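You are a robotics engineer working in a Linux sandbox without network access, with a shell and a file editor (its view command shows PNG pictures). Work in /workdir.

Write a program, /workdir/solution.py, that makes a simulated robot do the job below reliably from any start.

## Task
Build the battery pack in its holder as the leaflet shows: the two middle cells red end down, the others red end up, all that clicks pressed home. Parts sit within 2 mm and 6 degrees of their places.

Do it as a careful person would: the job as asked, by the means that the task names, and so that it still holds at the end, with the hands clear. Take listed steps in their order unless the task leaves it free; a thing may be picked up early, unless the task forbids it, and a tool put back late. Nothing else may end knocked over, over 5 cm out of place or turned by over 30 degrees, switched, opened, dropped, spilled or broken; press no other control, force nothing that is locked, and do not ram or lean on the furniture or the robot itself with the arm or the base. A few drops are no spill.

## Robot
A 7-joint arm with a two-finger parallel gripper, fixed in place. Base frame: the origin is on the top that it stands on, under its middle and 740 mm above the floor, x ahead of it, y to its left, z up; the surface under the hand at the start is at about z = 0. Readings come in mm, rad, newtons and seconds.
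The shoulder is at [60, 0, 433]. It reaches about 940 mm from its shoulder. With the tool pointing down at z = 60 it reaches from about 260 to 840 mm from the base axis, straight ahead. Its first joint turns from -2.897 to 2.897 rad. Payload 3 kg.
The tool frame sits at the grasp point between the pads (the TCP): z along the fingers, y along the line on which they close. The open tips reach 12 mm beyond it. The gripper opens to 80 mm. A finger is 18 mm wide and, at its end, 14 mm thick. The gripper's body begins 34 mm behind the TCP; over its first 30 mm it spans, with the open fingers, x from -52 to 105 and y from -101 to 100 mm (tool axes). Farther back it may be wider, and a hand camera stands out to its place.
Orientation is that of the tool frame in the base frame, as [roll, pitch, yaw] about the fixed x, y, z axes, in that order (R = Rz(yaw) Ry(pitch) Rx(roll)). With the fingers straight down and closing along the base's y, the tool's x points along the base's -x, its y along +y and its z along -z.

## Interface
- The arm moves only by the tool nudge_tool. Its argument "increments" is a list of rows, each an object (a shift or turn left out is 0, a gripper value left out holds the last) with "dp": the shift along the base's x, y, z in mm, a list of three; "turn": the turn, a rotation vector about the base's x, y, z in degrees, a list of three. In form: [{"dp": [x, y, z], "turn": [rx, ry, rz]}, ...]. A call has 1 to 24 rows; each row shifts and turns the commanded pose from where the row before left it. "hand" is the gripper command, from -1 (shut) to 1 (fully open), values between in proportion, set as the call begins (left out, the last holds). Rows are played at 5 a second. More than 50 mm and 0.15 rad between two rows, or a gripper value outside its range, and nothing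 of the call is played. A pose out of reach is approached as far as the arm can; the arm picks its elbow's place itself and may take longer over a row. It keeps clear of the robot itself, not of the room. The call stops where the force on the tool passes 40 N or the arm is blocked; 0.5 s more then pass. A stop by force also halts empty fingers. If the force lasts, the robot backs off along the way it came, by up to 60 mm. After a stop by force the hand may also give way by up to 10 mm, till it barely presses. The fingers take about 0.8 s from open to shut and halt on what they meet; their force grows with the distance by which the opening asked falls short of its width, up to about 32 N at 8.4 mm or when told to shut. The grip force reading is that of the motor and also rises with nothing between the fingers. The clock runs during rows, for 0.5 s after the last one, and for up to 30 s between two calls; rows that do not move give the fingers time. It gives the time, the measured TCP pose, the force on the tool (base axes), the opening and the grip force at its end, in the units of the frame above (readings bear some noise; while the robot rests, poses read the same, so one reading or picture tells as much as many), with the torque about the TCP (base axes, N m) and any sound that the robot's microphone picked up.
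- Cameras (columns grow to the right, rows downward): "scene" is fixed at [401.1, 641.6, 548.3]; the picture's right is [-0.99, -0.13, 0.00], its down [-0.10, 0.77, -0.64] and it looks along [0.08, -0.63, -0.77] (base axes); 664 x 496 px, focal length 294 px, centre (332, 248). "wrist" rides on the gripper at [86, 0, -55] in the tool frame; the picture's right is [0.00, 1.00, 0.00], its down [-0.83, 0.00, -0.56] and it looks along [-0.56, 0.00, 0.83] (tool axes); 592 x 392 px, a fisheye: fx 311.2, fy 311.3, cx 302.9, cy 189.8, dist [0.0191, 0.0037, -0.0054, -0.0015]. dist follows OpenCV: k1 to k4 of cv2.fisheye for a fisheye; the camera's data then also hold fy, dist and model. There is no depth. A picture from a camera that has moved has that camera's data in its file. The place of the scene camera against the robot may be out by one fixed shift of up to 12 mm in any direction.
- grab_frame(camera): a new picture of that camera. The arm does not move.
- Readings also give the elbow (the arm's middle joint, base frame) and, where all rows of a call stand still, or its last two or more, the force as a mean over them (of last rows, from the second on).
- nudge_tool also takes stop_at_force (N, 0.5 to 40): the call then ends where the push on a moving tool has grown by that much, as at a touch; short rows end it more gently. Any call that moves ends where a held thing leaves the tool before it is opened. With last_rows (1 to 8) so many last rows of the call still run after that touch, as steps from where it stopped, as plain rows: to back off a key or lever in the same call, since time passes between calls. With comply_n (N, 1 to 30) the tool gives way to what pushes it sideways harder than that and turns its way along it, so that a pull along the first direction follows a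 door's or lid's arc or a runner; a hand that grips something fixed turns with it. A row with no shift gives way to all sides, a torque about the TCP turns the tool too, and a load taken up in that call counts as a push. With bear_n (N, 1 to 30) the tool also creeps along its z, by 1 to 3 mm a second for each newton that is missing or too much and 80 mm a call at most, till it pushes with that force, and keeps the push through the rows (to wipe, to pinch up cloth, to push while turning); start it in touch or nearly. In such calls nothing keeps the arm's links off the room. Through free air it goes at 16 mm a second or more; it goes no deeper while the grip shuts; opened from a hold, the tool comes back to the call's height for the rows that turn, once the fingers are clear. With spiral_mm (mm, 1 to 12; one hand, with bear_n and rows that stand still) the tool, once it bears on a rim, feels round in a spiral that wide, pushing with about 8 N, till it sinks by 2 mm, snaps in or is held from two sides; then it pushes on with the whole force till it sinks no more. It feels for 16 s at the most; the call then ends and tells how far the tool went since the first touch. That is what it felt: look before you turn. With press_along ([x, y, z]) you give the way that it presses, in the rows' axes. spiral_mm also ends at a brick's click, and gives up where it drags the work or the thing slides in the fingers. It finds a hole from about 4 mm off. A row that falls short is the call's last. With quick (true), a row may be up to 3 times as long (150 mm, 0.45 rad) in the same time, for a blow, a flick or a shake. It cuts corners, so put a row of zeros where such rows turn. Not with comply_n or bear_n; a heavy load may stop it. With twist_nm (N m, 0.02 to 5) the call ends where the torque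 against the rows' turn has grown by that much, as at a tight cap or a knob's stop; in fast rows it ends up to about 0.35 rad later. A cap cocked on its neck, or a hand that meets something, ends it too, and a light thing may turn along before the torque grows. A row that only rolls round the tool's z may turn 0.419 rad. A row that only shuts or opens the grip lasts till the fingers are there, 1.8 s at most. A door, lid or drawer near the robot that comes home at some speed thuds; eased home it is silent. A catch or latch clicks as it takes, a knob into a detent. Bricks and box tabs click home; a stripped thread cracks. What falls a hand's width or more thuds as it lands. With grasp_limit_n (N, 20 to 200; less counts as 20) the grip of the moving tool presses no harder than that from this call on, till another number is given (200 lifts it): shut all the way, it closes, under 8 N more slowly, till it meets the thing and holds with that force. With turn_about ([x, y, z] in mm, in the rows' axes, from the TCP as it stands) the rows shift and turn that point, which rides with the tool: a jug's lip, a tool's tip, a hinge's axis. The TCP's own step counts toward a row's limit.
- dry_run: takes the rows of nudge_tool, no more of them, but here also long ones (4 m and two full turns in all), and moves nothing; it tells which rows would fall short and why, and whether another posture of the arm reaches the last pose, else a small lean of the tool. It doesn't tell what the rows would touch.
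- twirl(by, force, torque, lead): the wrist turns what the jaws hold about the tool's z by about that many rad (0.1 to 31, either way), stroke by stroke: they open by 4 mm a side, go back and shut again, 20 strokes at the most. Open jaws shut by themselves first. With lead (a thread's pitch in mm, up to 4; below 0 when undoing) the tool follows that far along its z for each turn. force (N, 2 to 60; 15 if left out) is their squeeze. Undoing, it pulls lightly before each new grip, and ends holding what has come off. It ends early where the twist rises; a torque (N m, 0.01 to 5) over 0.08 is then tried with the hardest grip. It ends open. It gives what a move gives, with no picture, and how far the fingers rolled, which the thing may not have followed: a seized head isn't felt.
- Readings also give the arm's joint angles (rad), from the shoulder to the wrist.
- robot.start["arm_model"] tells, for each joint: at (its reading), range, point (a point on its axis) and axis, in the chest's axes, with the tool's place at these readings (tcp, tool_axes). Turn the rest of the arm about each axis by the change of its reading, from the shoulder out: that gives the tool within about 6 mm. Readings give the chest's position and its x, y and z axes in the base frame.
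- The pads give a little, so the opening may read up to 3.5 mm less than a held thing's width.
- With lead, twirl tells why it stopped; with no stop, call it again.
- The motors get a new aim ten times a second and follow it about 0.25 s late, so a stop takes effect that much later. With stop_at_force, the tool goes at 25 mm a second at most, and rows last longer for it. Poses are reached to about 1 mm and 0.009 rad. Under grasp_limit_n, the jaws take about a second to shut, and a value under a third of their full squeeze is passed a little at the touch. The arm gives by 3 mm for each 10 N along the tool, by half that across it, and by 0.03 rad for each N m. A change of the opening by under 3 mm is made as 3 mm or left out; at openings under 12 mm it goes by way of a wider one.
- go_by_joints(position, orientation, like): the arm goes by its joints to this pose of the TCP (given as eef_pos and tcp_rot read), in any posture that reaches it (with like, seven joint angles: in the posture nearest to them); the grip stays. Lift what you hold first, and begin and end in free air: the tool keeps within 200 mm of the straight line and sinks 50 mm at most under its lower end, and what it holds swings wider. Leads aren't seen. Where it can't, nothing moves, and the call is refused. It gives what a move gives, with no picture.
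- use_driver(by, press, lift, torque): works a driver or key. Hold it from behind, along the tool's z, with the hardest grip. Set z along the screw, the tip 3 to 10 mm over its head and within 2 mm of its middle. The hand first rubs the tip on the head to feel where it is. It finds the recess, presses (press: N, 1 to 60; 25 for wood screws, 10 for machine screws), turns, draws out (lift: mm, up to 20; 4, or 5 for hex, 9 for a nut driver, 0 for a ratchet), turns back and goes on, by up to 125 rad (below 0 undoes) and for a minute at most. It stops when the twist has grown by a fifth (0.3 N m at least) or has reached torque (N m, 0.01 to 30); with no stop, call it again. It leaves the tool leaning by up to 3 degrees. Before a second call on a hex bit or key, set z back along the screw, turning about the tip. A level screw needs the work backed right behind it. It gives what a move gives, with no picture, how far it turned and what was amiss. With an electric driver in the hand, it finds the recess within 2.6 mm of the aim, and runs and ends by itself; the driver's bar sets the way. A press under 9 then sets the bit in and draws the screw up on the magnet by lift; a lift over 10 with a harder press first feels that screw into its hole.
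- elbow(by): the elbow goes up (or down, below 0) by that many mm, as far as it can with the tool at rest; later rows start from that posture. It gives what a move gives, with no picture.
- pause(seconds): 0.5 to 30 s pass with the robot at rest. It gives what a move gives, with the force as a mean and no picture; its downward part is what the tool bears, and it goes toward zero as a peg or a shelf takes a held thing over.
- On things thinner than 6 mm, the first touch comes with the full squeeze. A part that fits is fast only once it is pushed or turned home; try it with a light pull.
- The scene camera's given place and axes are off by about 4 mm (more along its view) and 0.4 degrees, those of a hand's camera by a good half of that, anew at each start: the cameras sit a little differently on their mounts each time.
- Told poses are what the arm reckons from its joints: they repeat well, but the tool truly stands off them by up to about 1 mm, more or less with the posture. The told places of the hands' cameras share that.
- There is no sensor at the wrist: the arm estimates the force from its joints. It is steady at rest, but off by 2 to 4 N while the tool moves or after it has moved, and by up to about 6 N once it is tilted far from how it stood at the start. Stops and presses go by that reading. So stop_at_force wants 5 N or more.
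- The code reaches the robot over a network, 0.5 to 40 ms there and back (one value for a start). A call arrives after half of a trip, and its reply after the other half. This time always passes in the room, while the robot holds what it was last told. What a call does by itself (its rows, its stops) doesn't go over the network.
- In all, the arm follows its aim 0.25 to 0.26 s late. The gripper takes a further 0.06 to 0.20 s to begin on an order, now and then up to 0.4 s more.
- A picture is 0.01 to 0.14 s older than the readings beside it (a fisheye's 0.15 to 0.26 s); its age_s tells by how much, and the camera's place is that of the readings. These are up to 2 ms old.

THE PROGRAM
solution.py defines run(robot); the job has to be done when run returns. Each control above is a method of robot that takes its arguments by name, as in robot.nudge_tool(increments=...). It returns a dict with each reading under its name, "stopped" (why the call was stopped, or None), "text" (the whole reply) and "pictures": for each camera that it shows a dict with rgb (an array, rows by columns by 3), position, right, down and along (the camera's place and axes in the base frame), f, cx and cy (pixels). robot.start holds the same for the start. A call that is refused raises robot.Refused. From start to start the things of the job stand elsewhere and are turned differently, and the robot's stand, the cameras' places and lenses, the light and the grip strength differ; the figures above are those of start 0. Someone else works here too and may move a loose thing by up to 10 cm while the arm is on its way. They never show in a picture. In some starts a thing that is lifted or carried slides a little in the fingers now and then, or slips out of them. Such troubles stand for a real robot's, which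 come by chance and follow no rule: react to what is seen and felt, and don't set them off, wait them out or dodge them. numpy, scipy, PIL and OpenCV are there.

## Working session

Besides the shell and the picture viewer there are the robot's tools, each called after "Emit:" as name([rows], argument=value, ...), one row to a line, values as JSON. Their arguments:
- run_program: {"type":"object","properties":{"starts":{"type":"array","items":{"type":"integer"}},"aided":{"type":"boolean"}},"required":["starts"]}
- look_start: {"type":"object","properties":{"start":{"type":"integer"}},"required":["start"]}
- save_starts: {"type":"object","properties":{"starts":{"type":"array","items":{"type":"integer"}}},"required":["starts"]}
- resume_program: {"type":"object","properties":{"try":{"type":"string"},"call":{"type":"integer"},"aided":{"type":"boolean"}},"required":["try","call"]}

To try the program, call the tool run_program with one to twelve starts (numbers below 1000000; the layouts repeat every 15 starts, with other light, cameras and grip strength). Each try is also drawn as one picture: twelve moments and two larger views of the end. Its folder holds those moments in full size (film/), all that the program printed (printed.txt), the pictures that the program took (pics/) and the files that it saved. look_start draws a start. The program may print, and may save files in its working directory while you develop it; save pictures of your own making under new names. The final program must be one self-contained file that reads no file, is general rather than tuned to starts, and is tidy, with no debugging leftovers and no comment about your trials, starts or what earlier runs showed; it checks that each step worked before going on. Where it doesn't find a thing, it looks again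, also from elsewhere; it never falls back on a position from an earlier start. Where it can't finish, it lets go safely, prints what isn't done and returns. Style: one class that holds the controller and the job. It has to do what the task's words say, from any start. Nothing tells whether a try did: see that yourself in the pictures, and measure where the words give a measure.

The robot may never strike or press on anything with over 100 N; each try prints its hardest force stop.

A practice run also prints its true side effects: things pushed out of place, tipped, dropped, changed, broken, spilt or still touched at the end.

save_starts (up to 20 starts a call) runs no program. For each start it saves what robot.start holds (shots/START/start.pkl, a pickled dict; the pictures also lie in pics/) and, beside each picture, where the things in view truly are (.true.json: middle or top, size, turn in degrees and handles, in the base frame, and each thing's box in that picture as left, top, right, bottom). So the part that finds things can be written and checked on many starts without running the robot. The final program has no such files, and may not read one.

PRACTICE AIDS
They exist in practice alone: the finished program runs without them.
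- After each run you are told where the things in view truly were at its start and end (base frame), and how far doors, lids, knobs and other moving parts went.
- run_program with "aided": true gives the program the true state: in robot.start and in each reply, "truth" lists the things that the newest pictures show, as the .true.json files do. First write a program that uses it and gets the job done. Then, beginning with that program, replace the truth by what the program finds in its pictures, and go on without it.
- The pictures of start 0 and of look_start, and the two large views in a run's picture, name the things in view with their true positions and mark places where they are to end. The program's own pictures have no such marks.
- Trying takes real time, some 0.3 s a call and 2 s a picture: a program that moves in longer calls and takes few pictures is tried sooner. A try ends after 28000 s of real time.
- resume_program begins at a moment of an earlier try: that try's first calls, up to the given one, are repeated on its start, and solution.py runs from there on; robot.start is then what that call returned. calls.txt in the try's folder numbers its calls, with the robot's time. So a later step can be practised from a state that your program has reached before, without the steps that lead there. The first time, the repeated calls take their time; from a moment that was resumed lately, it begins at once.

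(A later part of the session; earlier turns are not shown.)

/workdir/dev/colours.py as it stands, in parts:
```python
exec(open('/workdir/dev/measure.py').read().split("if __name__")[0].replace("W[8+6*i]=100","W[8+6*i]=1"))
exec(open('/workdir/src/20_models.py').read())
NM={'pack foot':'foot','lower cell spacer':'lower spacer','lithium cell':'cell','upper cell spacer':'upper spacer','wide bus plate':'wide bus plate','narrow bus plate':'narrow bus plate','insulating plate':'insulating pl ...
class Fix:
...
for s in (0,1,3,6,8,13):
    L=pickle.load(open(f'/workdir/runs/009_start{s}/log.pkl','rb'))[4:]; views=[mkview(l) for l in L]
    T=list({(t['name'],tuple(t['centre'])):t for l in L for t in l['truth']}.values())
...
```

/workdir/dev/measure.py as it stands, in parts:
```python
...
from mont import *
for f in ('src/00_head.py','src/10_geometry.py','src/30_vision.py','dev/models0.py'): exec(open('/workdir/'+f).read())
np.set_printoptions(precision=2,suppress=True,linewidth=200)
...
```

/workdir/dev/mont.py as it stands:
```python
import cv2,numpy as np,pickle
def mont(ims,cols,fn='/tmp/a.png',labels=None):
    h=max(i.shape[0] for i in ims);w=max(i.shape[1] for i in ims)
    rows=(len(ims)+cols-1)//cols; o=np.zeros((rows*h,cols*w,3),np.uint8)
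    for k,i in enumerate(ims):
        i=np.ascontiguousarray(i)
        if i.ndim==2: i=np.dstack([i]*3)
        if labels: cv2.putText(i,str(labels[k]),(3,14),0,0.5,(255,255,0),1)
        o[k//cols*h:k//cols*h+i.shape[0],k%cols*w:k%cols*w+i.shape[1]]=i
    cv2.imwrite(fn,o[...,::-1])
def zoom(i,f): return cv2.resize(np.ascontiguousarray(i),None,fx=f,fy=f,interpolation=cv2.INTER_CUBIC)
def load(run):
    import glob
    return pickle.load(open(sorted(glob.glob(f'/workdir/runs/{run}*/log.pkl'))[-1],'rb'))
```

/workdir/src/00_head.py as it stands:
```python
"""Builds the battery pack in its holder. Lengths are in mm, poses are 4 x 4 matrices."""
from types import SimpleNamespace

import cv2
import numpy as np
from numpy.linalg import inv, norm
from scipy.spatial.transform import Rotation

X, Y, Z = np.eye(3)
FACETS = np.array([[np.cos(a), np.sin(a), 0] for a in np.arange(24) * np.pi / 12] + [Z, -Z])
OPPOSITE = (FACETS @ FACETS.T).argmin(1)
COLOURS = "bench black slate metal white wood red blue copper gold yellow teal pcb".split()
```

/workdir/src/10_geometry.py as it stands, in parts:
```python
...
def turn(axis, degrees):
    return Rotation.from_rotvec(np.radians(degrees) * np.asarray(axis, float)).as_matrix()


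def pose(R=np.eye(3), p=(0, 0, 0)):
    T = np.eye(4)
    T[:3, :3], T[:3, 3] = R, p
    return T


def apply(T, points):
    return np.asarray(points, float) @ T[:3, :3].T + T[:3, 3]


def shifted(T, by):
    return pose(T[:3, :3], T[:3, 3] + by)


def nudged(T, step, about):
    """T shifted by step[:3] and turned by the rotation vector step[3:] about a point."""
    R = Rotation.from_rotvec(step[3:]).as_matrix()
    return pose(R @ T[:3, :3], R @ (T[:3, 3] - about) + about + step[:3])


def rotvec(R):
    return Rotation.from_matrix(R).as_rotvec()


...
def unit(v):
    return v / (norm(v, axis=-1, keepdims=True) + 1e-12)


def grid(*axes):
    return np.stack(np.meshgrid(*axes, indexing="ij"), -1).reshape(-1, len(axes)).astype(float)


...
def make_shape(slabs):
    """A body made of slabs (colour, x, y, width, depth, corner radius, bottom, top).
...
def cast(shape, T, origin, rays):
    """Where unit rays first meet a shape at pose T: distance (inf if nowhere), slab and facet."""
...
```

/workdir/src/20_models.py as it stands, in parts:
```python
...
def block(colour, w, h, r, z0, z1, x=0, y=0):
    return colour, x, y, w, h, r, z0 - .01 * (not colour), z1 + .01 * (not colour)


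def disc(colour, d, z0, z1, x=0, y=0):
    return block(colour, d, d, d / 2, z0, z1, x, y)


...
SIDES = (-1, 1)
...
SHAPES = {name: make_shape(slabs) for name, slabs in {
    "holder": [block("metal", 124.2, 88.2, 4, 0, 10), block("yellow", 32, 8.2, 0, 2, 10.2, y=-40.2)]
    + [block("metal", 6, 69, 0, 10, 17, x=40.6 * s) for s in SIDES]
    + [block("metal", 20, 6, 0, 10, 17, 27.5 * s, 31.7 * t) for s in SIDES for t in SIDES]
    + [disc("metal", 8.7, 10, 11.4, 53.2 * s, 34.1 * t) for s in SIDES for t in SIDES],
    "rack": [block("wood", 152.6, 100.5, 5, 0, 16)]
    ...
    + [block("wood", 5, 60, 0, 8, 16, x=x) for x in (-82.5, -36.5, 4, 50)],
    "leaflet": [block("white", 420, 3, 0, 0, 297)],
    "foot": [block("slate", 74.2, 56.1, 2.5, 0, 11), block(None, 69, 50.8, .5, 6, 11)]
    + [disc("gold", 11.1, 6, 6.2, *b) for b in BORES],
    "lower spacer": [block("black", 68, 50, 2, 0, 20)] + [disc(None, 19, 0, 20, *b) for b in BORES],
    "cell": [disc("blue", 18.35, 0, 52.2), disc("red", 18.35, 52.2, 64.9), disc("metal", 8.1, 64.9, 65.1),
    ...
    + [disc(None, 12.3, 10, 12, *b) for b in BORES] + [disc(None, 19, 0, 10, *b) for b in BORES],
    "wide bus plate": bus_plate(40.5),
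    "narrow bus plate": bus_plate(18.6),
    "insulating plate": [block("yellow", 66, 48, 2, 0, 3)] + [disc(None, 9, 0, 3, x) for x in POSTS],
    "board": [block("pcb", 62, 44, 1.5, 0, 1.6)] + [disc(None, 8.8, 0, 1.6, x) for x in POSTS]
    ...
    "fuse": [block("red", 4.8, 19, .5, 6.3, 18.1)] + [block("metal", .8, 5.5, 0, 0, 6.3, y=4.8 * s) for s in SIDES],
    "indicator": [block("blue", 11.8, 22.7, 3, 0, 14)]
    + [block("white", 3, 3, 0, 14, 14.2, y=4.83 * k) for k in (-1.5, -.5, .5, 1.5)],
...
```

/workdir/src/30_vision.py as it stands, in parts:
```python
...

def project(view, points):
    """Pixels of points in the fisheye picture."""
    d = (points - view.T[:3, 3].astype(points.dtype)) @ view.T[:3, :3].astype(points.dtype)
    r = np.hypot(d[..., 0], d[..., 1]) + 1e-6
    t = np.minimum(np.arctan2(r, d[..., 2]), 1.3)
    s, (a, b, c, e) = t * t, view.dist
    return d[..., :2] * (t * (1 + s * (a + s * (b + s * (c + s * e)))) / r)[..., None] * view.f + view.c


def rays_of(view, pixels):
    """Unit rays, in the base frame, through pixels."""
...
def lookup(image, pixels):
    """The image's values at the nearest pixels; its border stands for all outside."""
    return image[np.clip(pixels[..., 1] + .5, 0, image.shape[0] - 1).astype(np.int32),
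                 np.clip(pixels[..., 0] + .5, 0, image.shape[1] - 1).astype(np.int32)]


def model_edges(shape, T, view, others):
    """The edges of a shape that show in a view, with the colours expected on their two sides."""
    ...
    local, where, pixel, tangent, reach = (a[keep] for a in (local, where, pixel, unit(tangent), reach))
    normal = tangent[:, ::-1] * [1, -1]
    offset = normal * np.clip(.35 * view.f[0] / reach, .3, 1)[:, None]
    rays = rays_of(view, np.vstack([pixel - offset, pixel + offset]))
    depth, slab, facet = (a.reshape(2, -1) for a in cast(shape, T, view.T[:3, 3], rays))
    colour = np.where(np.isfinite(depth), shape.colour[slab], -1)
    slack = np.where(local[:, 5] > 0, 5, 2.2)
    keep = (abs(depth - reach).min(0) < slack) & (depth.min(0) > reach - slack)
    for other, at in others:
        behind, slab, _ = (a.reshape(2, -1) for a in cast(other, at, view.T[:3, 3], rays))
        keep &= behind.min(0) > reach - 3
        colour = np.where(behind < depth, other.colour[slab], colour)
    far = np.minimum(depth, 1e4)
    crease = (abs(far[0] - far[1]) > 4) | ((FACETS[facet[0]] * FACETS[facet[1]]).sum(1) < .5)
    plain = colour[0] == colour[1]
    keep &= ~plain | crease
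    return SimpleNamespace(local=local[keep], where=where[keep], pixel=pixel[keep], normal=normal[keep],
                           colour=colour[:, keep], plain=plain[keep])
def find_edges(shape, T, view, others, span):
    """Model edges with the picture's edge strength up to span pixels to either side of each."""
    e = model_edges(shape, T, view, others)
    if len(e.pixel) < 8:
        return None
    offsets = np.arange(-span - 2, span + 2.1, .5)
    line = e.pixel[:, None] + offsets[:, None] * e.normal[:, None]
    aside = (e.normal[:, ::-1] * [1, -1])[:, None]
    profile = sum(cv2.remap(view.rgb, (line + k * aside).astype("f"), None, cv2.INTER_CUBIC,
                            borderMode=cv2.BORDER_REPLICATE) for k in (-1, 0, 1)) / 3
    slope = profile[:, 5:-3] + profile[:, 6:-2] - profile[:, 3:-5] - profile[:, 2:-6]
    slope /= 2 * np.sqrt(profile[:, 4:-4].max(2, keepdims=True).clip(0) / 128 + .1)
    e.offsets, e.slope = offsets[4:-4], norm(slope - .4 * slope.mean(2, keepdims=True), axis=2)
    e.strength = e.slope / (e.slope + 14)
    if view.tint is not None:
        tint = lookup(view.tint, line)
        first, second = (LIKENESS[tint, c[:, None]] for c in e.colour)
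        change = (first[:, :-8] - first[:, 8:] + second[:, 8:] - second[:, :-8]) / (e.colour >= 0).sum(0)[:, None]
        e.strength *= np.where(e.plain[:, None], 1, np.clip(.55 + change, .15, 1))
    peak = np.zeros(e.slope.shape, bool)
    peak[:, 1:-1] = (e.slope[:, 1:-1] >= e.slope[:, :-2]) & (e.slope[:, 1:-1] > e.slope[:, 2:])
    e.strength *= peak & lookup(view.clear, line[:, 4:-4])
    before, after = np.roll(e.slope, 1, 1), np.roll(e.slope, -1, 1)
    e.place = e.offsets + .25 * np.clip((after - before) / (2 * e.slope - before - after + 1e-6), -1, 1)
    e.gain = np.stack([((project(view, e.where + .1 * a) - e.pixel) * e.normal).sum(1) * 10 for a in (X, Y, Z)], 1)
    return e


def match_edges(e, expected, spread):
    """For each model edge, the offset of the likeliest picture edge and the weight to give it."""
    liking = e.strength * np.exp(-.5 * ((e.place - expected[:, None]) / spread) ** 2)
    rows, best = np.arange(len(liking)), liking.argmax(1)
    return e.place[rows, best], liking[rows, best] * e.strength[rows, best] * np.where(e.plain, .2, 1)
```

View /tmp/a.png

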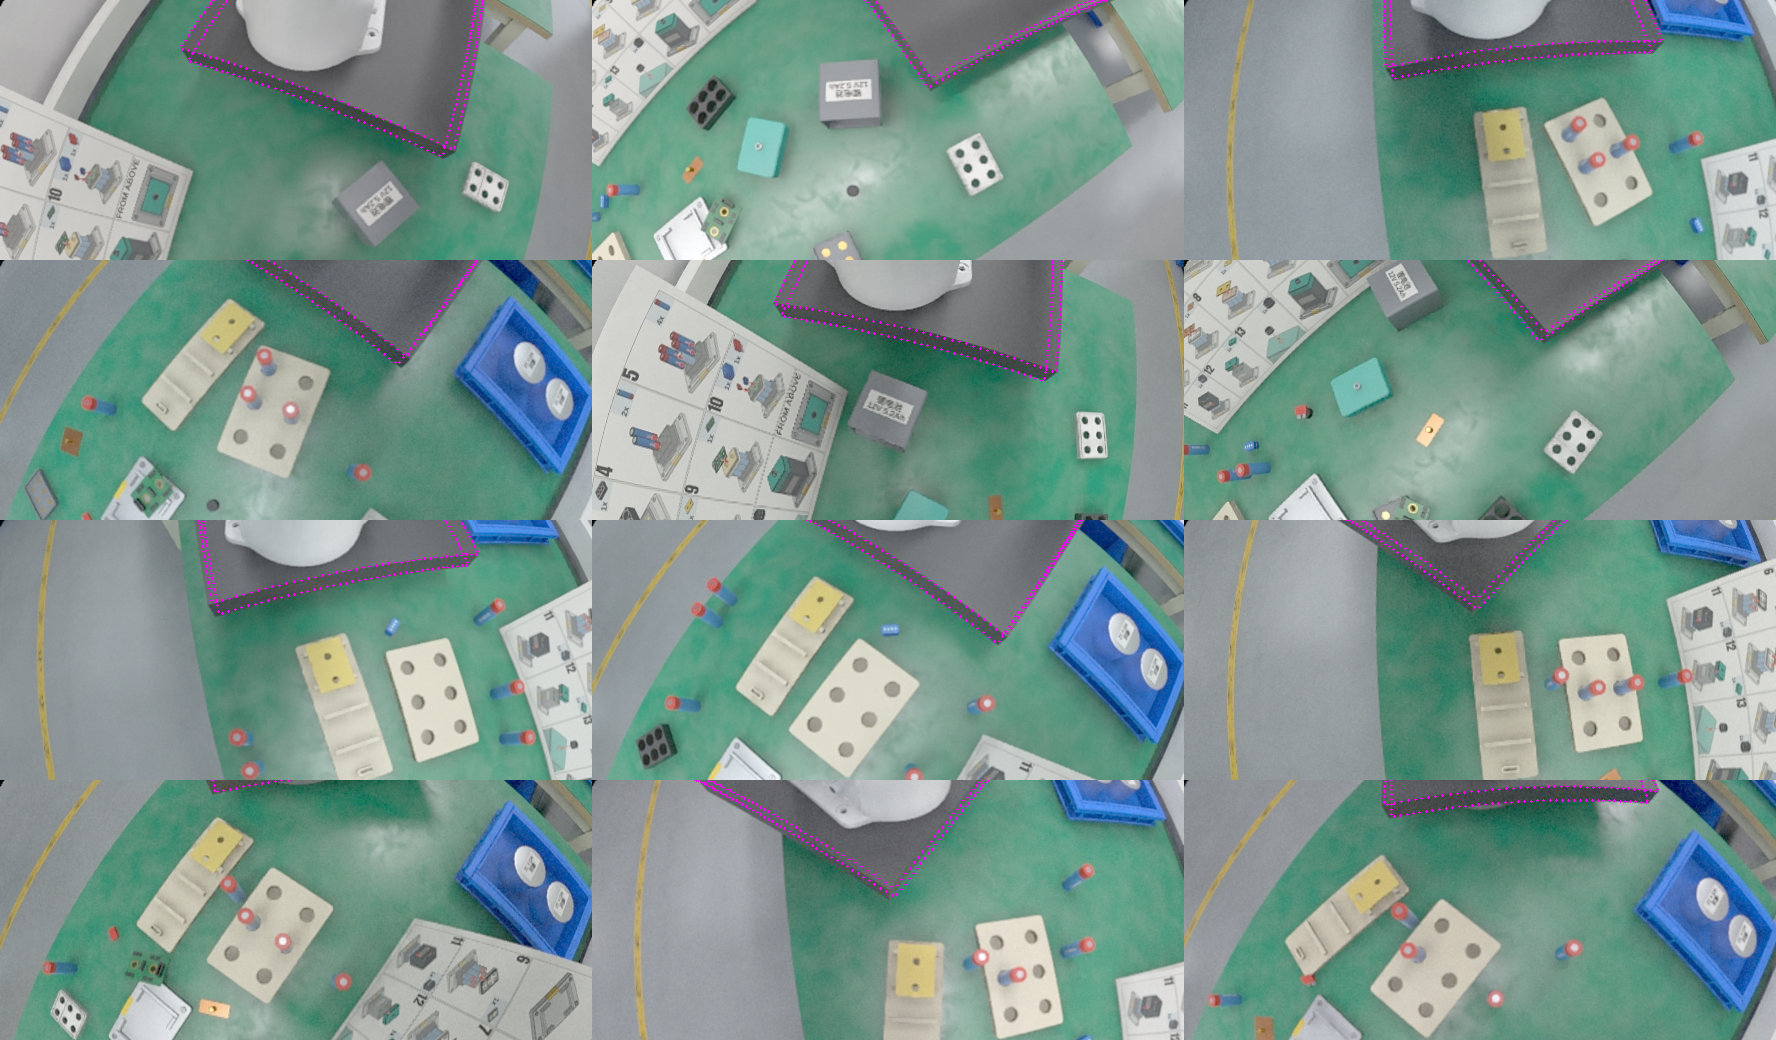

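```bash
cd /workdir; ls /tmp/*.pkl; cat dev/colplot.py; python dev/colplot.py
```

```text
/tmp/colours.pkl
/tmp/m1.pkl
import pickle,numpy as np,cv2,sys; sys.path.insert(0,'/workdir/dev')
from mont import *
data=pickle.load(open('/tmp/colours.pkl','rb'))
keys=sorted({(d[2],d[1] if d[2] in('slate','black','gold','metal','white') and d[1] in('foot','sleeve','board','holder','upper spacer') else '') for d in data}); ims=[]
for k in keys:
    P=np.vstack([d[3] for d in data if d[2]==k[0] and (d[1]==k[1] or (k[1]=='' and (d[2],d[1]) not in keys))])
    l=np.log(P+12); a=l[:,0]-l[:,1]; b=l[:,2]-l[:,1]; v=l.mean(1)
    im=np.full((260,330,3),90,'uint8')
    for t in np.arange(-1.5,1.6,.5): im[:,int(130+t*80)]=60 if t else 20; im[int(130-t*80),:260]=60 if t else 20
    im[np.clip(130-b*80,0,259).astype(int),np.clip(130+a*80,0,259).astype(int)]=np.clip(P*1.3,0,255)
    h=np.histogram(v,65,(2.4,5.65))[0]
    for i,n in enumerate(h): im[259-i*4-3:259-i*4,262:262+int(n/h.max()*65)]=255
    ims.append(im); print(k,len(P),np.percentile(np.c_[a,b,v],[10,50,90],axis=0).T.round(2).tolist())
mont(ims,6,labels=[' '.join(k) for k in keys])
('bench', '') 28500 [[-0.94, -0.62, -0.25], [-0.32, -0.25, -0.13], [4.02, 4.33, 4.74]]
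('black', '') 10183 [[-0.46, -0.08, -0.0], [-0.2, -0.01, 0.05], [2.9, 3.75, 4.26]]
('blue', '') 23143 [[-0.88, -0.72, -0.26], [0.22, 0.37, 0.52], [3.78, 4.11, 4.48]]
('copper', '') 13309 [[0.31, 0.45, 0.51], [-0.53, -0.48, -0.41], [4.11, 4.6, 5.13]]
('gold', '') 4317 [[0.14, 0.29, 0.64], [-1.14, -0.75, -0.59], [3.61, 4.15, 4.96]]
('gold', 'foot') 5211 [[-0.04, 0.14, 0.21], [-0.7, -0.56, -0.33], [4.12, 4.74, 5.34]]
('metal', '') 6242 [[-0.06, -0.0, 0.13], [-0.01, 0.02, 0.04], [4.55, 4.86, 5.51]]
('metal', 'holder') 8700 [[-0.47, -0.04, -0.01], [-0.21, 0.02, 0.06], [4.31, 5.02, 5.39]]
('red', '') 21903 [[0.55, 0.92, 1.15], [-0.22, -0.07, -0.0], [3.78, 4.25, 4.7]]
('slate', 'foot') 7066 [[-0.27, -0.08, -0.02], [-0.1, 0.04, 0.08], [3.7, 4.37, 4.69]]
('slate', 'sleeve') 5400 [[-0.22, -0.09, -0.03], [-0.01, 0.05, 0.08], [3.77, 4.45, 4.73]]
('teal', '') 4200 [[-1.18, -0.8, -0.67], [-0.12, -0.08, -0.05], [3.89, 4.66, 4.8]]
('white', '') 177 [[-0.4, -0.35, -0.23], [-0.2, -0.09, 0.03], [4.76, 4.87, 5.11]]
('white', 'sleeve') 4855 [[-0.06, -0.02, 0.01], [-0.02, 0.0, 0.02], [4.68, 5.07, 5.33]]
('white', 'upper spacer') 4838 [[-0.08, -0.02, 0.0], [-0.04, -0.01, 0.01], [4.33, 5.07, 5.3]]
('wood', '') 5700 [[-0.01, 0.04, 0.07], [-0.18, -0.15, -0.12], [4.39, 5.07, 5.24]]
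('yellow', '') 9517 [[0.09, 0.15, 0.21], [-1.26, -0.75, -0.56], [4.45, 4.81, 4.99]]
```

View /tmp/a.png

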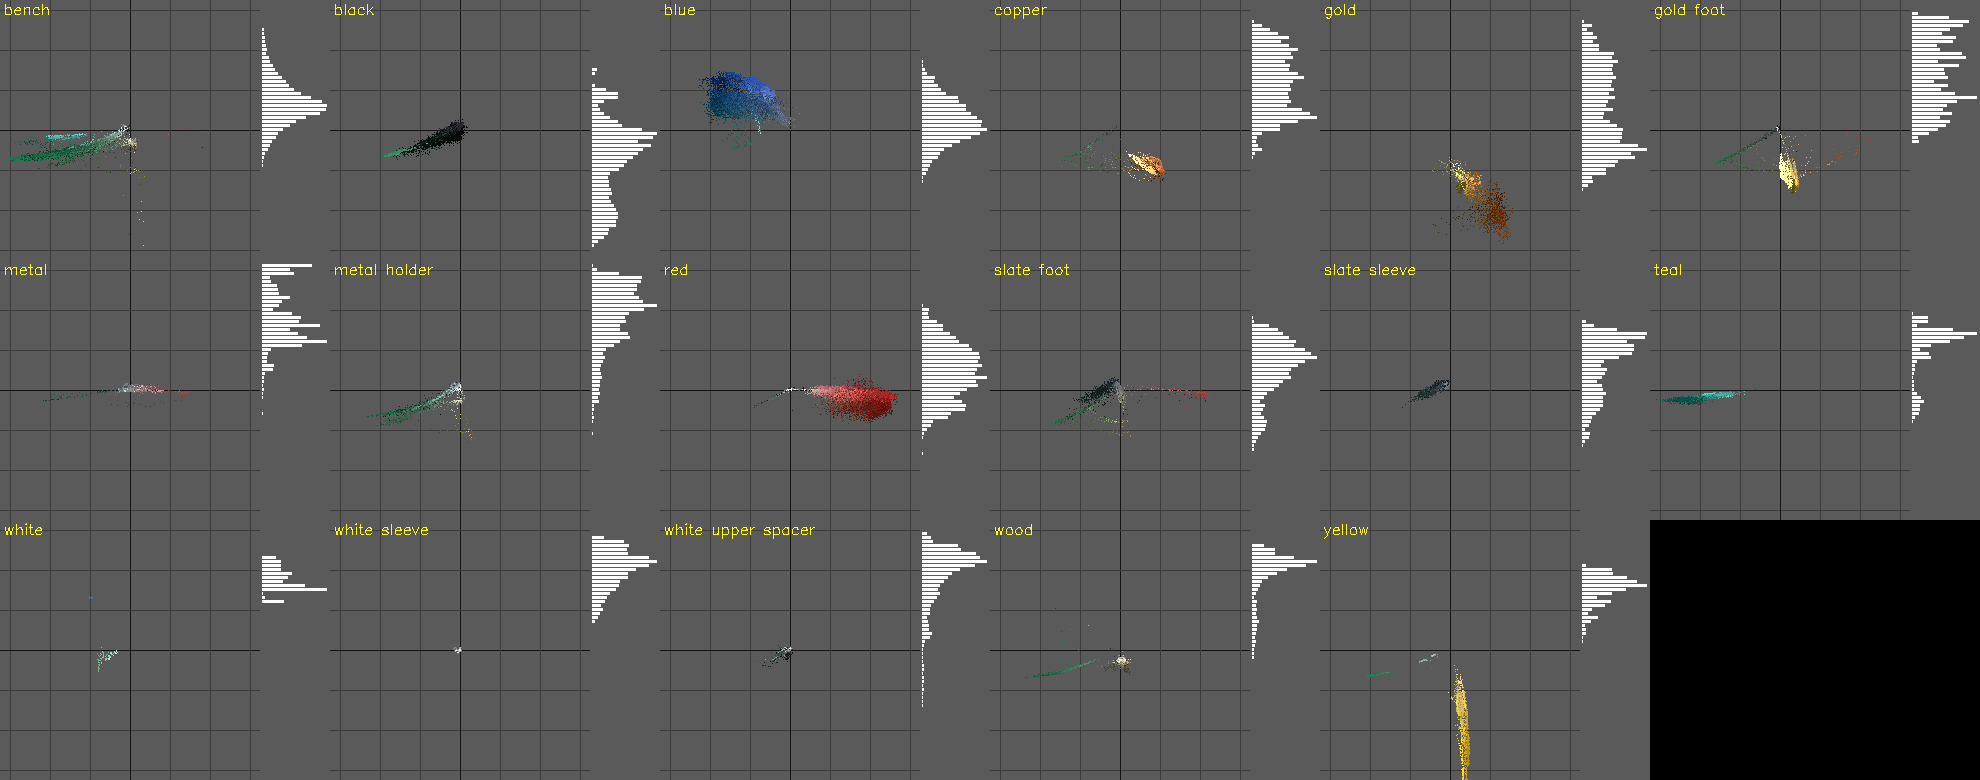

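```bash
cd /workdir; python - <<'E'
s=open('src/00_head.py').read()
s=s.replace('''COLOURS = "bench black slate metal white wood red blue copper gold yellow teal pcb".split()
''','''
# A colour is a set of strokes in the plane of log(red / green), log(blue / green):
# from, to, width, and the least and most log brightness.
HUES = {
    "bench": [(-.17, -.11, -.55, -.23, .06, 3.75, 5.3), (-.55, -.23, -1.6, -.37, .08, 3.3, 4.9)],
    "pcb": [(-.17, -.13, -.55, -.28, .08, 3.5, 5.2), (-.55, -.28, -1.3, -.45, .12, 3.1, 4.8)],
    "black": [(0, .03, -.12, -.02, .1, 2, 4.35), (0, .03, -.5, -.2, .11, 2, 3.55)],
    "slate": [(-.02, .03, -.12, .06, .09, 3.4, 4.85), (-.1, .06, -.38, -.08, .09, 3.1, 4.15)],
    "white": [(0, 0, -.06, .02, .075, 4.3, 6), (-.05, 0, -.2, -.08, .05, 3.9, 4.6)],
    "wood": [(.05, -.13, .02, -.2, .07, 4, 5.6)],
    "red": [(.42, -.03, 1.3, -.15, .22, 3, 5.4)],
    "blue": [(-.2, .27, -.9, .33, .18, 3, 5.2), (-.4, .5, -.9, .6, .2, 3, 5.2)],
    "copper": [(.27, -.36, .55, -.55, .12, 3.5, 5.7)],
    "gold": [(0, -.45, .15, -.7, .2, 3.6, 5.7), (.2, -.6, .65, -1.15, .19, 3, 5.5)],
    "yellow": [(.1, -.42, .2, -1.6, .13, 3.8, 5.6)],
    "teal": [(-.5, -.03, -1.5, -.13, .07, 3.4, 5.3)],
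}
COLOURS = list(HUES)
''')
s=s.replace("from scipy.spatial","from scipy.ndimage import distance_transform_edt\nfrom scipy.spatial")
open('src/00_head.py','w').write(s)
s=open('src/20_models.py').read().replace('"metal"','"white"')
s=s.replace('''    "leaflet":''','''    "plinth": [block("black", 450, 348, 0, 72, 104, -75, 42), disc("white", 170, 0, 500, 60)],
    "leaflet":''')
s+='''

def hand_shape(opening):
    """The gripper in the tool's frame."""
    finger = [(18, 14, -8, 12.3, 7), (21, 17, -22, -8, 10.5), (22, 26, -34, -22, 13)]
    return make_shape([block("white", 62, 202, 25, -100, -34), block("black", 32, 36, 0, -100, -46, x=-36),
                       block("black", 42, 46, 0, -100, -48.5, x=73), block("black", 30, 46, 0, -100, -58, x=90)]
                      + [block("black", w, h, 0, z0, z1, y=s * (opening / 2 + y))
                         for w, h, z0, z1, y in finger for s in SIDES])
'''
open('src/20_models.py','w').write(s)
s=open('src/30_vision.py').read()
s=s.replace('''def project(view''','''def hue_table():
    """For every tint, how well it passes for each colour; the last column is for 'unknown'."""
    tints = (grid(range(80), range(64), range(16)) + .5) * [.04, .04, .2] + [-1.7, -1.6, 2.4]
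    table = np.zeros((len(tints), len(HUES) + 1), "f")
    for k, strokes in enumerate(HUES.values()):
        for a, b, c, d, width, dark, bright in strokes:
            offset, line = tints[:, :2] - [a, b], np.array([c - a, d - b])
            off = norm(offset - np.clip(offset @ line / (line @ line), 0, 1)[:, None] * line, axis=1) / width
            beyond = np.maximum(np.maximum(dark - tints[:, 2], tints[:, 2] - bright) + .1, 0) / .2
            table[:, k] = np.maximum(table[:, k], 1 / (1 + off ** 4 + beyond ** 4))
    return table


LIKENESS = hue_table()


def make_view(picture, mount, hand):
    """A wrist picture, with the correction of the camera's mount and the hand as it stood."""
    told = pose(Rotation.from_matrix(np.c_[picture["right"], picture["down"], picture["along"]]).as_matrix(),
                picture["position"])
    rgb = picture["rgb"].astype("f")
    red, green, blue = cv2.split(np.log(cv2.GaussianBlur(rgb, (0, 0), .7) + 12))
    a, b, v = (np.clip(x, 0, n - 1).astype(np.int32) for x, n in (
        ((red - green + 1.7) / .04, 80), ((blue - green + 1.6) / .04, 64), (((red + green + blue) / 3 - 2.4) / .2, 16)))
    clear = np.pad(np.ones(np.subtract(green.shape, 6), bool), 3)
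    return SimpleNamespace(told=told, T=told @ mount, rgb=rgb, tint=(a * 64 + b) * 16 + v, clear=clear, hand=hand,
                           f=np.array([picture["f"], picture["fy"]], "f"), dist=[float(k) for k in picture["dist"]],
                           c=np.array([picture["cx"], picture["cy"]], "f"), layers={})


def project(view''')
s=s.replace("    for other, at in others:\n        behind","    for other, at in others + [view.hand]:\n        behind")
s=s.replace('''    if view.tint is not None:
        tint = lookup(view.tint, line)
        first, second = (LIKENESS[tint, c[:, None]] for c in e.colour)
        change = (first[:, :-8] - first[:, 8:] + second[:, 8:] - second[:, :-8]) / (e.colour >= 0).sum(0)[:, None]
        e.strength *= np.where(e.plain[:, None], 1, np.clip(.55 + change, .15, 1))
''','''    tint = lookup(view.tint, line)
    first, second = (LIKENESS[tint, c[:, None]] for c in e.colour)
    change = (first[:, :-8] - first[:, 8:] + second[:, 8:] - second[:, :-8]) / (e.colour >= 0).sum(0)[:, None]
    e.strength *= np.where(e.plain[:, None], 1, np.clip(.55 + change, .15, 1))
''')
s+='''

def solve_edges(terms, weight, wanted, span):
    """Least squares over (edges, Jacobian) terms and a prior, while the matches are narrowed down."""
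    x = np.zeros(len(weight))
    for spread in np.geomspace(max(span / 2, 1), max(.7, span / 6), 5):
        H, b = np.diag(weight), weight * wanted
        for e, J in terms:
            offset, w = match_edges(e, J @ x, spread)
            w = w * 2 / spread ** 2 * min(1, 150 / len(w))
            H, b = H + J.T @ (J * w[:, None]), b + J.T @ (w * offset)
        x = np.linalg.solve(H, b)
    return x


def fit(shape, T, views, others, prior, sigma, spans=(6, 4, 3)):
    """The pose near T whose edges best match the views, given a prior pose and its six spreads."""
    for span in spans:
        middle = apply(T, shape.middle)
        edges = [find_edges(shape, T, view, others, span) for view in views]
        terms = [(e, np.hstack([e.gain, np.cross(e.where - middle, e.gain)])) for e in edges if e]
        wanted = np.r_[apply(prior, shape.middle) - middle, rotvec(prior[:3, :3] @ T[:3, :3].T)]
        weight = np.r_[sigma[:3], np.radians(sigma[3:])] ** -2.
        T = nudged(T, solve_edges(terms, weight, wanted, span), middle)
    return T


def edge_support(shape, T, views, others):
    """The share of a shape's expected edges that the views show."""
    found, expected = 0, 3
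    for e in filter(None, (find_edges(shape, T, view, others, 2) for view in views)):
        weight = np.where(e.plain, .2, 1)
        found += weight @ np.minimum(e.strength * np.exp(-.5 * e.place ** 2) / .5, 1).max(1)
        expected += weight.sum()
    return found / expected


def backdrop(view, others):
    """The depth and colour that the known things give each block of 3 x 3 pixels."""
    pixels = grid(np.arange(1, view.rgb.shape[0] + 1, 3), np.arange(1, view.rgb.shape[1] + 1, 3))[:, ::-1]
    depth, colour = np.full(len(pixels), 1e4), np.full(len(pixels), -1)
    for shape, T in others + [view.hand]:
        key = id(shape), T.tobytes(), view.T.tobytes()
        if key not in view.layers:
            if view.layers.get("for") is not view.T:
                view.layers = {"for": view.T, "rays": rays_of(view, pixels)}
            reach, slab, _ = cast(shape, T, view.T[:3, 3], view.layers["rays"])
            hit = np.flatnonzero(np.isfinite(reach))
            view.layers[key] = hit, reach[hit], shape.colour[slab[hit]]
        hit, reach, paint = view.layers[key]
        nearer = reach < depth[hit]
        depth[hit[nearer]], colour[hit[nearer]] = reach[nearer], paint[nearer]
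    rows = len(range(1, view.rgb.shape[0] + 1, 3))
    depth, colour = (a.reshape(rows, -1).repeat(3, 0).repeat(3, 1)[:view.rgb.shape[0], :view.rgb.shape[1]]
                     for a in (depth.astype("f"), colour))
    return SimpleNamespace(view=view, depth=np.where(view.clear, cv2.erode(depth, np.ones((3, 3))), 0), colour=colour,
                           explained=cv2.dilate(LIKENESS[view.tint, colour], np.ones((3, 3))))


def template(shape, direction):
    """Sample points of a shape seen from a direction: a group for each colour and one just outside it."""
    if direction not in shape.templates:
        way, halo, n = unit(np.array(direction, float)), 3 + .08 * shape.radius, 64
        across = unit(np.cross(way, [.6, .8, .01]))
        eye, ticks = shape.middle + 400 * way, np.linspace(-1, 1, n) * (shape.radius + halo)
        rays = unit(shape.middle + grid(ticks, ticks) @ [across, np.cross(way, across)] - eye)
        depth, slab, _ = cast(shape, np.eye(4), eye, rays)
        gap, nearest = distance_transform_edt(np.isinf(depth).reshape(n, n), ticks[1] - ticks[0], return_indices=True)
        gap, nearest = gap.ravel(), (nearest[0] * n + nearest[1]).ravel()
        points, colour = eye + rays * depth[nearest, None], shape.colour[slab[nearest]]
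        groups = [np.flatnonzero((gap == 0) & (colour == c)) for c in np.unique(shape.colour)]
        weight = np.sqrt([len(g) * (len(g) > 3) for g in groups]) + 1e-6
        groups.append(np.flatnonzero((gap > .3 * halo) & (gap < halo)))
        picks = np.array([g[(np.arange(40) * .618 % 1 * len(g)).astype(int)] if len(g) else np.zeros(40, int)
                          for g in groups])
        shape.templates[direction] = (np.nan_to_num(points[picks]).astype("f"), colour[picks],
                                      np.r_[.6 * weight / weight.sum(), .4])
    return shape.templates[direction]


def agreement(shape, R, middles, backdrops):
    """For many poses of a shape (turns R, middles), how well its colours match the views, from 0 to 1."""
    total, count = np.zeros(len(R)), np.full(len(R), 1e-3)
    for back in backdrops:
        view = back.view
        to_eye = view.T[:3, 3] - middles
        rows = np.flatnonzero((abs(project(view, middles) - view.c) < view.c + 15).all(1))
        if not len(rows):
            continue
        directions, which = np.unique(np.rint(3 * unit(np.einsum("hij,hi->hj", R[rows], to_eye[rows]))).astype(int),
                                      axis=0, return_inverse=True)
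        points, colour, weight = (np.array(a)[which] for a in zip(*(template(shape, tuple(d)) for d in directions)))
        points = ((points - shape.middle.astype("f")) @ R[rows, None].transpose(0, 1, 3, 2).astype("f")
                  + middles[rows, None, None].astype("f"))
        pixel = project(view, points)
        at = lookup(np.arange(view.tint.size, dtype=np.int32).reshape(view.tint.shape), pixel)
        seen = (back.depth.take(at) > norm(points - view.T[:3, 3].astype("f"), axis=-1) - 8).astype("f")
        like = LIKENESS[view.tint.take(at), colour]
        taken = back.colour.take(at) == colour
        like[:, -1] = 1 - like[:, -1]
        seen[:, -1] *= ~taken[:, -1] & (colour[:, -1] != COLOURS.index("pcb"))
        like[:, :-1] *= 1 - .4 * taken[:, :-1]
        share = ((like * seen).sum(2) + .5) / (seen.sum(2) + 1)
        trust = (seen.mean(2)[:, :-1] * weight[:, :-1]).sum(1) ** 2 / norm(to_eye[rows], axis=1) ** 2 * 1e5
        weight = weight * (seen.mean(2) + .1) ** .5
        total[rows] += trust * np.exp((weight * np.log(share)).sum(1) / weight.sum(1))
        count[rows] += trust
    return total / count


def anneal(shape, T, backdrops, spread, rng):
    """The best colour match that a shrinking random search finds around T, and its score."""
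    R, middles = T[None, :3, :3], apply(T, shape.middle)[None]
    for shrink in np.geomspace(1, .15, 7):
        parent = np.arange(160) % len(R)
        step = rng.normal(size=(160, 6)) * spread * shrink * (np.arange(160) >= len(R))[:, None]
        R, middles = Rotation.from_rotvec(np.radians(step[:, 3:])).as_matrix() @ R[parent], middles[parent] + step[:, :3]
        score = agreement(shape, R, middles, backdrops)
        best = np.argsort(-score)[:10]
        R, middles = R[best], middles[best]
    return pose(R[0], middles[0] - R[0] @ shape.middle), score.max()


def bottom(shape, T):
    return (shape.skin @ T[2, :3]).min() + T[2, 3]


def candidates(shape, rests, places, backdrops, count):
    """The likeliest distinct poses of a shape that lies, in one of its rests, at one of the places."""
    marked = np.zeros(len(places))
    middles = np.c_[places, np.full(len(places), 4 - bottom(shape, pose(rests[0], -rests[0] @ shape.middle)))]
    for back in backdrops:
        own = LIKENESS[:, np.setdiff1d(shape.colour, COLOURS.index("pcb"))].max(1) * (1 - LIKENESS[:, 0])
        size = int(shape.radius * .5) + 3
        density = cv2.blur(own[back.view.tint] * (1 - back.explained) * back.view.clear, (size, size))
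        marked += lookup(density * back.view.clear, project(back.view, middles)) > .17
    yaws = np.arange(0, 360, 24)
    turns = np.array([turn(Z, yaw) @ R for R in rests for yaw in (yaws[:1] if is_round(shape, R) else yaws)])
    heights = -(np.einsum("hj,pj->hp", turns[:, 2], shape.skin - shape.middle)).min(1)
    place, which, lift = grid(np.flatnonzero(marked >= min(2, len(backdrops))), range(len(turns)), (0, 12)).astype(int).T
    R, middles = turns[which], np.c_[places[place], heights[which] + lift]
    score = np.concatenate([agreement(shape, R[i:i + 3000], middles[i:i + 3000], backdrops)
                            for i in range(0, len(R), 3000)] + [[]])
    found = []
    while len(found) < count and score.max(initial=0) > .3:
        k = score.argmax()
        found.append(pose(R[k], middles[k] - R[k] @ shape.middle))
        score[norm(middles[:, :2] - middles[k, :2], axis=1) < .9 * np.sort(shape.high - shape.low)[1]] = 0
    return found


def is_round(shape, R):
    """Whether a shape, turned by R, looks the same from all sides."""
    return abs(R[2, 2]) > .99 and not shape.size[:, :2].any() and np.allclose(shape.size[:, 2], 2 * shape.size[:, 4])
'''
open('src/30_vision.py','w').write(s)
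E
cat > dev/lib.py <<'E'
import sys,time,glob,pickle; sys.path.insert(0,'/workdir/dev')
from mont import *
for f in sorted(glob.glob('/workdir/src/[0-8]*.py')): exec(compile(open(f).read(),f,'exec'))
np.set_printoptions(precision=2,suppress=True,linewidth=200)
NM={'pack foot':'foot','lower cell spacer':'lower spacer','lithium cell':'cell','upper cell spacer':'upper spacer','wide bus plate':'wide bus plate','narrow bus plate':'narrow bus plate','insulating plate':'insulating plate','protection board':'board','red fuse':'fuse','charge indicator':'indicator','pack sleeve':'sleeve','pack lid':'lid'}
HOLD={0:(551,197,180),1:(502,57,0),3:(548,197,180),6:(402,55,0),8:(433,-280,-45),13:(424,-280,-45),5:(525,-253,135)}
def flat(x,y,yaw,z=0): return pose(turn(Z,yaw),[x,y,z])
def mkview(l,mount=np.eye(4)): return make_view(l['pic'],mount,(hand_shape(l['w']),pose(l['R'],l['p'])))
def draw(view,shape,T,z=200,r=None,others=[],label=None,pad=6):
    e=model_edges(shape,T,view,others); c=project(view,apply(T,shape.middle)); r=r or int(shape.radius*311/norm(apply(T,shape.middle)-view.T[:3,3]))+pad
    k=z/(2*r)
    im=cv2.warpAffine(view.rgb.astype('uint8'),np.array([[k,0,-k*(c[0]-r)],[0,k,-k*(c[1]-r)]]),(int(z),int(z)),flags=cv2.INTER_CUBIC); im=(255*(im/255.)**.7).astype('uint8')
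    for p,pl in zip(e.pixel,e.plain): cv2.circle(im,tuple(((p-c+r)*k*16).astype(int)),6,(255,255,0) if pl else (255,0,255),-1,cv2.LINE_AA,4)
    if label: cv2.putText(im,label,(2,12),0,.42,(255,255,255),1,cv2.LINE_AA)
    return im
def overlay(view,things):
    im=(255*(view.rgb/255.)**.7).astype('uint8')
    for sh,T in things:
        e=model_edges(sh,T,view,[])
        for p in e.pixel[~e.plain]: cv2.circle(im,tuple((p*16).astype(int)),4,(255,0,255),-1,cv2.LINE_AA,4)
    return im
E
cat > /tmp/t.py <<'E'
exec(open('/workdir/dev/lib.py').read())
rng=np.random.default_rng(0); ims=[]
for s in (0,1,3,6,8,13):
    L=pickle.load(open(f'runs/009_start{s}/log.pkl','rb')); V=[mkview(l) for l in L[1:4]]
    t0=time.time(); sh=SHAPES['holder']; others=[(SHAPES['plinth'],np.eye(4))]
    B=[backdrop(v,others) for v in V]; t1=time.time()
    P=grid(np.arange(100,850,18),np.arange(-700,700,18)); P=P[(norm(P,axis=1)>280)&(norm(P,axis=1)<800)]
    C=candidates(sh,[np.eye(3)],P,B,3); t2=time.time()
    for T in C:
        T,sc=anneal(sh,T,B,[8,8,3,0,0,8],rng); t3=time.time()
        T=fit(sh,T,V,others,shifted(T,-Z*T[2,3]),[20,20,2,.1,.1,20]); 
        print(s,T[:3,3],np.degrees(np.arctan2(T[1,0],T[0,0])).round(),round(sc,2),round(edge_support(sh,T,V,others),2),HOLD[s],np.diff([t0,t1,t2,t3,time.time()]))
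E
python /tmp/t.py
```

```text
0 [552.98 198.22  -3.34] 180.0 0.9 0.83 (551, 197, 180) [0.29 1.38 0.06 0.16]
0 [ 312.52 -122.94   -1.02] -101.0 0.63 0.44 (551, 197, 180) [0.29 1.38 0.27 0.12]
0 [392.16 539.15  -0.08] 172.0 0.7 0.21 (551, 197, 180) [0.29 1.38 0.43 0.11]
1 [500.21  57.79   0.47] 0.0 0.79 0.93 (502, 57, 0) [0.27 0.93 0.05 0.16]
1 [317.5  547.57   0.14] -171.0 0.67 0.38 (502, 57, 0) [0.27 0.93 0.24 0.1 ]
1 [ 203.26 -412.49   -0.17] -23.0 0.63 0.27 (502, 57, 0) [0.27 0.93 0.38 0.09]
3 [548.78 198.06  -2.82] -180.0 0.95 0.96 (548, 197, 180) [0.23 0.98 0.05 0.15]
3 [407.98 549.49   0.14] 163.0 0.71 0.26 (548, 197, 180) [0.23 0.98 0.23 0.1 ]
3 [227.9  486.55  -0.53] -76.0 0.61 0.23 (548, 197, 180) [0.23 0.98 0.36 0.09]
6 [502.34  53.68  -5.62] -0.0 0.93 0.88 (402, 55, 0) [0.24 0.92 0.07 0.17]
6 [ 337.79 -446.14    0.02] -8.0 0.63 0.19 (402, 55, 0) [0.24 0.92 0.27 0.12]
6 [322.54 556.2   -0.14] -175.0 0.65 0.3 (402, 55, 0) [0.24 0.92 0.42 0.09]
8 [ 425.17 -281.54   -4.4 ] -45.0 0.86 0.79 (433, -280, -45) [0.25 1.14 0.05 0.14]
8 [ 424.31 -664.38   -0.54] -39.0 0.77 0.36 (433, -280, -45) [0.25 1.14 0.22 0.08]
8 [359.34 571.16   0.02] 135.0 0.69 0.4 (433, -280, -45) [0.25 1.14 0.34 0.08]
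13 [ 425.99 -283.33   -1.8 ] -45.0 0.85 0.89 (424, -280, -45) [0.23 0.75 0.03 0.11]
13 [ 395.88 -646.1    -0.13] -45.0 0.76 0.43 (424, -280, -45) [0.23 0.75 0.18 0.08]
13 [395.17 571.19  -0.24] -136.0 0.72 0.34 (424, -280, -45) [0.23 0.75 0.29 0.08]
```

```bash
cd /workdir; cat >> src/30_vision.py <<'E'


def calibrate(things, views, mount):
    """The camera's true place on the hand, from things that stand flat and were seen from many sides."""
    poses, slack = [T for _, T in things], np.zeros((len(views), 3))
    first = 6 + 6 * len(things)
    for span in (6, 4, 3, 3):
        terms = []
        for j, view in enumerate(views):
            view.T = shifted(view.told @ mount, slack[j])
            for i, (shape, _) in enumerate(things):
                e = find_edges(shape, poses[i], view, [], span)
                if e:
                    J = np.zeros((len(e.gain), first + slack.size))
                    J[:, :6] = -np.hstack([e.gain @ view.T[:3, :3],
                                           np.cross(e.where - view.T[:3, 3], e.gain) @ view.T[:3, :3]])
                    J[:, 6 + 6 * i:12 + 6 * i] = np.hstack([e.gain, np.cross(e.where - poses[i][:3, 3], e.gain)])
                    J[:, first + 3 * j:first + 3 * j + 3] = -e.gain
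                    terms.append((e, J))
        sigma = np.r_[[2.5] * 3, [.004] * 3, [10, 10, 10, .002, .002, 1] * len(things), [.5] * slack.size]
        wanted = np.concatenate([-mount[:3, 3], -rotvec(mount[:3, :3])]
                                + [np.r_[0, 0, 0, np.cross(T[:3, 2], Z)] for T in poses] + [-slack.ravel()])
        x = solve_edges(terms, sigma ** -2, wanted, span)
        mount = mount @ pose(Rotation.from_rotvec(x[3:6]).as_matrix(), x[:3])
        poses = [nudged(T, step, T[:3, 3]) for T, step in zip(poses, x[6:first].reshape(-1, 6))]
        slack += x[first:].reshape(-1, 3)
    for view in views:
        view.T = view.told @ mount
    return mount, poses


def quality(shape, T, backdrops, others):
    """How well both the colours and the edges bear a pose out, from 0 to 1."""
    colours = agreement(shape, T[None, :3, :3], apply(T, shape.middle)[None], backdrops)[0]
    return colours * edge_support(shape, T, [back.view for back in backdrops], others)


def nearest_views(backdrops, point, count):
    """Those that show a point best."""
    def cost(back):
        reach = norm(point - back.view.T[:3, 3])
        pixel = project(back.view, point)
        return reach + .3 * norm(pixel - back.view.c) + 1e4 * (lookup(back.depth, pixel) < reach - 40)
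    return [back for back in sorted(backdrops, key=cost)[:count] if cost(back) < 1e4]


def refine(shape, T, backdrops, others, rng, leaning=False):
    """The best pose near a rough one, also turned end for end, and its quality."""
    backdrops = nearest_views(backdrops, apply(T, shape.middle), 3)
    views, reach, tilt = [back.view for back in backdrops], 2 + shape.radius / 10, 16 * leaning
    T = anneal(shape, T, backdrops, [reach, reach, 4, tilt, tilt, 0 if is_round(shape, T) else 12], rng)[0]
    results = []
    for yaw in (0,) if is_round(shape, T) else (0, np.pi):
        start = nudged(T, np.r_[0, 0, 0, yaw * unit(T[:3, np.argmax(abs(T[2, :3]))])], apply(T, shape.middle))
        start = fit(shape, start, views, others, start, [5, 5, 5, tilt / 2 + .1, tilt / 2 + .1, 10], (5, 3))
        results.append((start, quality(shape, start, backdrops, others)))
    return max(results, key=lambda result: result[1])
E
cat > dev/scan.py <<'E'
exec(open('/workdir/dev/lib.py').read())
rng=np.random.default_rng(0)
REST={'sleeve':[turn(X,-90)],'fuse':[turn(Y,-90)]}
for s in map(int,sys.argv[1:]):
    L=pickle.load(open(f'runs/009_start{s}/log.pkl','rb')); V=[mkview(l) for l in L[1:10]]; ims=[]
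    truth=list({(t['name'],tuple(t['centre'])):t for l in L for t in l['truth']}.values())
    t0=time.time(); sh=SHAPES['holder']; others=[(SHAPES['plinth'],np.eye(4))]
    B=[backdrop(v,others) for v in V[:3]]
    P=grid(np.arange(100,850,18),np.arange(-700,700,18)); P=P[(norm(P,axis=1)>280)&(norm(P,axis=1)<800)]
    H,q=max((refine(sh,T,B,others,rng) for T in candidates(sh,[np.eye(3)],P,B,3)),key=lambda r:r[1])
    mount,(H,)=calibrate([(sh,H)],V,np.eye(4)); print('start',s,'holder',H[:3,3],q,mount[:3,3],np.degrees(rotvec(mount[:3,:3])),time.time()-t0)
    others.append((sh,H)); B=[backdrop(v,others) for v in V]
    sh=SHAPES['leaflet']; T=H@pose(turn(X,-23),[0,255,0]); T,sc=anneal(sh,T,B,[50,50,0,0,0,5],rng); T=fit(sh,T,V,others,T,[20,20,3,2,2,5],(10,6,4))
    D=inv(H)@T; print('leaflet',D[:3,3],np.degrees(rotvec(D[:3,:3])),sc,edge_support(sh,T,V,others)); others.append((sh,T))
    for name in ['rack','tray','insulating plate','lid','cell','upper spacer','sleeve','foot','lower spacer','wide bus plate','narrow bus plate','indicator','fuse','board','cap']:
        t0=time.time(); sh=SHAPES[name]; B=[backdrop(v,others) for v in V]; st=np.clip(np.sort(sh.high-sh.low)[1]/3.5,5,18)
        P=grid(np.arange(-520,520,st),np.arange(-225,280,st)); P=apply(H,np.c_[P,0*P[:,0]])[:,:2]; n=6 if name=='cell' else 1
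        C=candidates(sh,REST.get(name,[np.eye(3)]),P,B,n+3); t1=time.time()
        Rs=[refine(sh,T,B,others,rng,lean) for T in C for lean in ((False,True) if name in('fuse','board') else (False,))]
        Rs.sort(key=lambda r:-r[1]); out=''
        for T,q in Rs[:n]:
            c=apply(T,sh.middle); tr=[t for t in truth if NM[t['name']]==name]; out+=' %.2f'%q
            if tr:
                t=min(tr,key=lambda t:norm(t['centre']-c)); ax=T[:3,0] if name!='fuse' else T[:3,1]; dy=(np.degrees(np.arctan2(ax[1],ax[0]))-t['yaw']-90*(name=='fuse')+180)%360-180
                out+=' d=%s'%(c-t['centre']).round(1)+('' if name=='cell' else ' dyaw %.0f tilt %.0f/%.0f'%(dy,np.degrees(np.arccos(T[2,2])),t['tilt']))
            v=nearest_views(B,c,1)[0].view; ims.append(draw(v,sh,T,160,others=others,label=name[:8]+' %.2f'%q))
        rest=[q for T,q in Rs[n:] if min(norm(T[:3,3]-U[:3,3]) for U,_ in Rs[:n])>15]
        print('%-16s'%name,out,'| next',np.round(rest[:2],2),'t %.1f %.1f'%(t1-t0,time.time()-t1)); others+=[(sh,T) for T,q in Rs[:n]]
    mont(ims,10,f'/tmp/s{s}.png')
E
(python dev/scan.py 0 > /tmp/o1 2>&1 &) ; python dev/scan.py 6; sleep 3; cat /tmp/o1
```

```text
start 6 holder [501.95  53.32   0.08] 0.8004092340183906 [-1.24  0.11  4.08] [-0.13  0.2   0.16] 2.787771701812744
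leaflet [-60.37 244.62   3.08] [-29.08  -1.36   6.2 ] 0.8142208494031182 0.9230406402615595
rack              0.86 | next [0.4  0.18] t 0.5 0.8
tray              0.66 | next [0.45 0.27] t 0.2 0.8
insulating plate  0.84 d=[ 1.1 -1.2 -2.1] dyaw 0 tilt 0/0 | next [0.25 0.23] t 0.2 0.7
lid               0.72 | next [] t 1.0 0.6
cell              0.75 d=[ 2.1 -0.9  0.4] 0.75 d=[ 2.1 -1.2 -0.7] 0.75 d=[ 2.1 -1.2 -0.7] 0.73 d=[ 2.4 -1.  -0.3] 0.69 d=[ 2.1 -1.4 -1.5] 0.66 d=[ 2.5  0.2 -1.8] | next [0.65 0.65] t 0.8 1.0
upper spacer      0.77 d=[ 4.1 -1.9 -1.8] dyaw -1 tilt 0/0 | next [0.65 0.62] t 1.2 2.2
sleeve            0.88 d=[ 4.8 -2.8 -4.2] dyaw -0 tilt 90/90 | next [0.08 0.08] t 0.9 1.0
foot              0.73 d=[ 2.7 -1.8 -4.1] dyaw -1 tilt 0/0 | next [0.37 0.21] t 0.8 0.8
lower spacer      0.74 d=[ 2.6 -0.7  0.6] dyaw 0 tilt 0/0 | next [0.18] t 0.3 0.7
wide bus plate    0.66 d=[ 2.1 -0.9  0.8] dyaw -179 tilt 0/0 | next [0.24] t 0.2 0.3
narrow bus plate  0.87 d=[ 3.  -1.7  2.4] dyaw -0 tilt 0/0 | next [0.53] t 0.4 0.7
indicator         0.38 d=[ 1.7 -0.6 -0.9] dyaw 179 tilt 0/0 | next [0.17 0.16] t 1.6 0.4
fuse              0.64 d=[ 2.2 -1.4 -3.2] dyaw 80 tilt 90/87 | next [0.38 0.2 ] t 0.9 1.2
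board             0.31 d=[ 3.4  0.1 -1.7] dyaw -0 tilt 6/2 | next [] t 0.4 1.1
cap               0.67 | next [0.16 0.08] t 0.1 0.3
```

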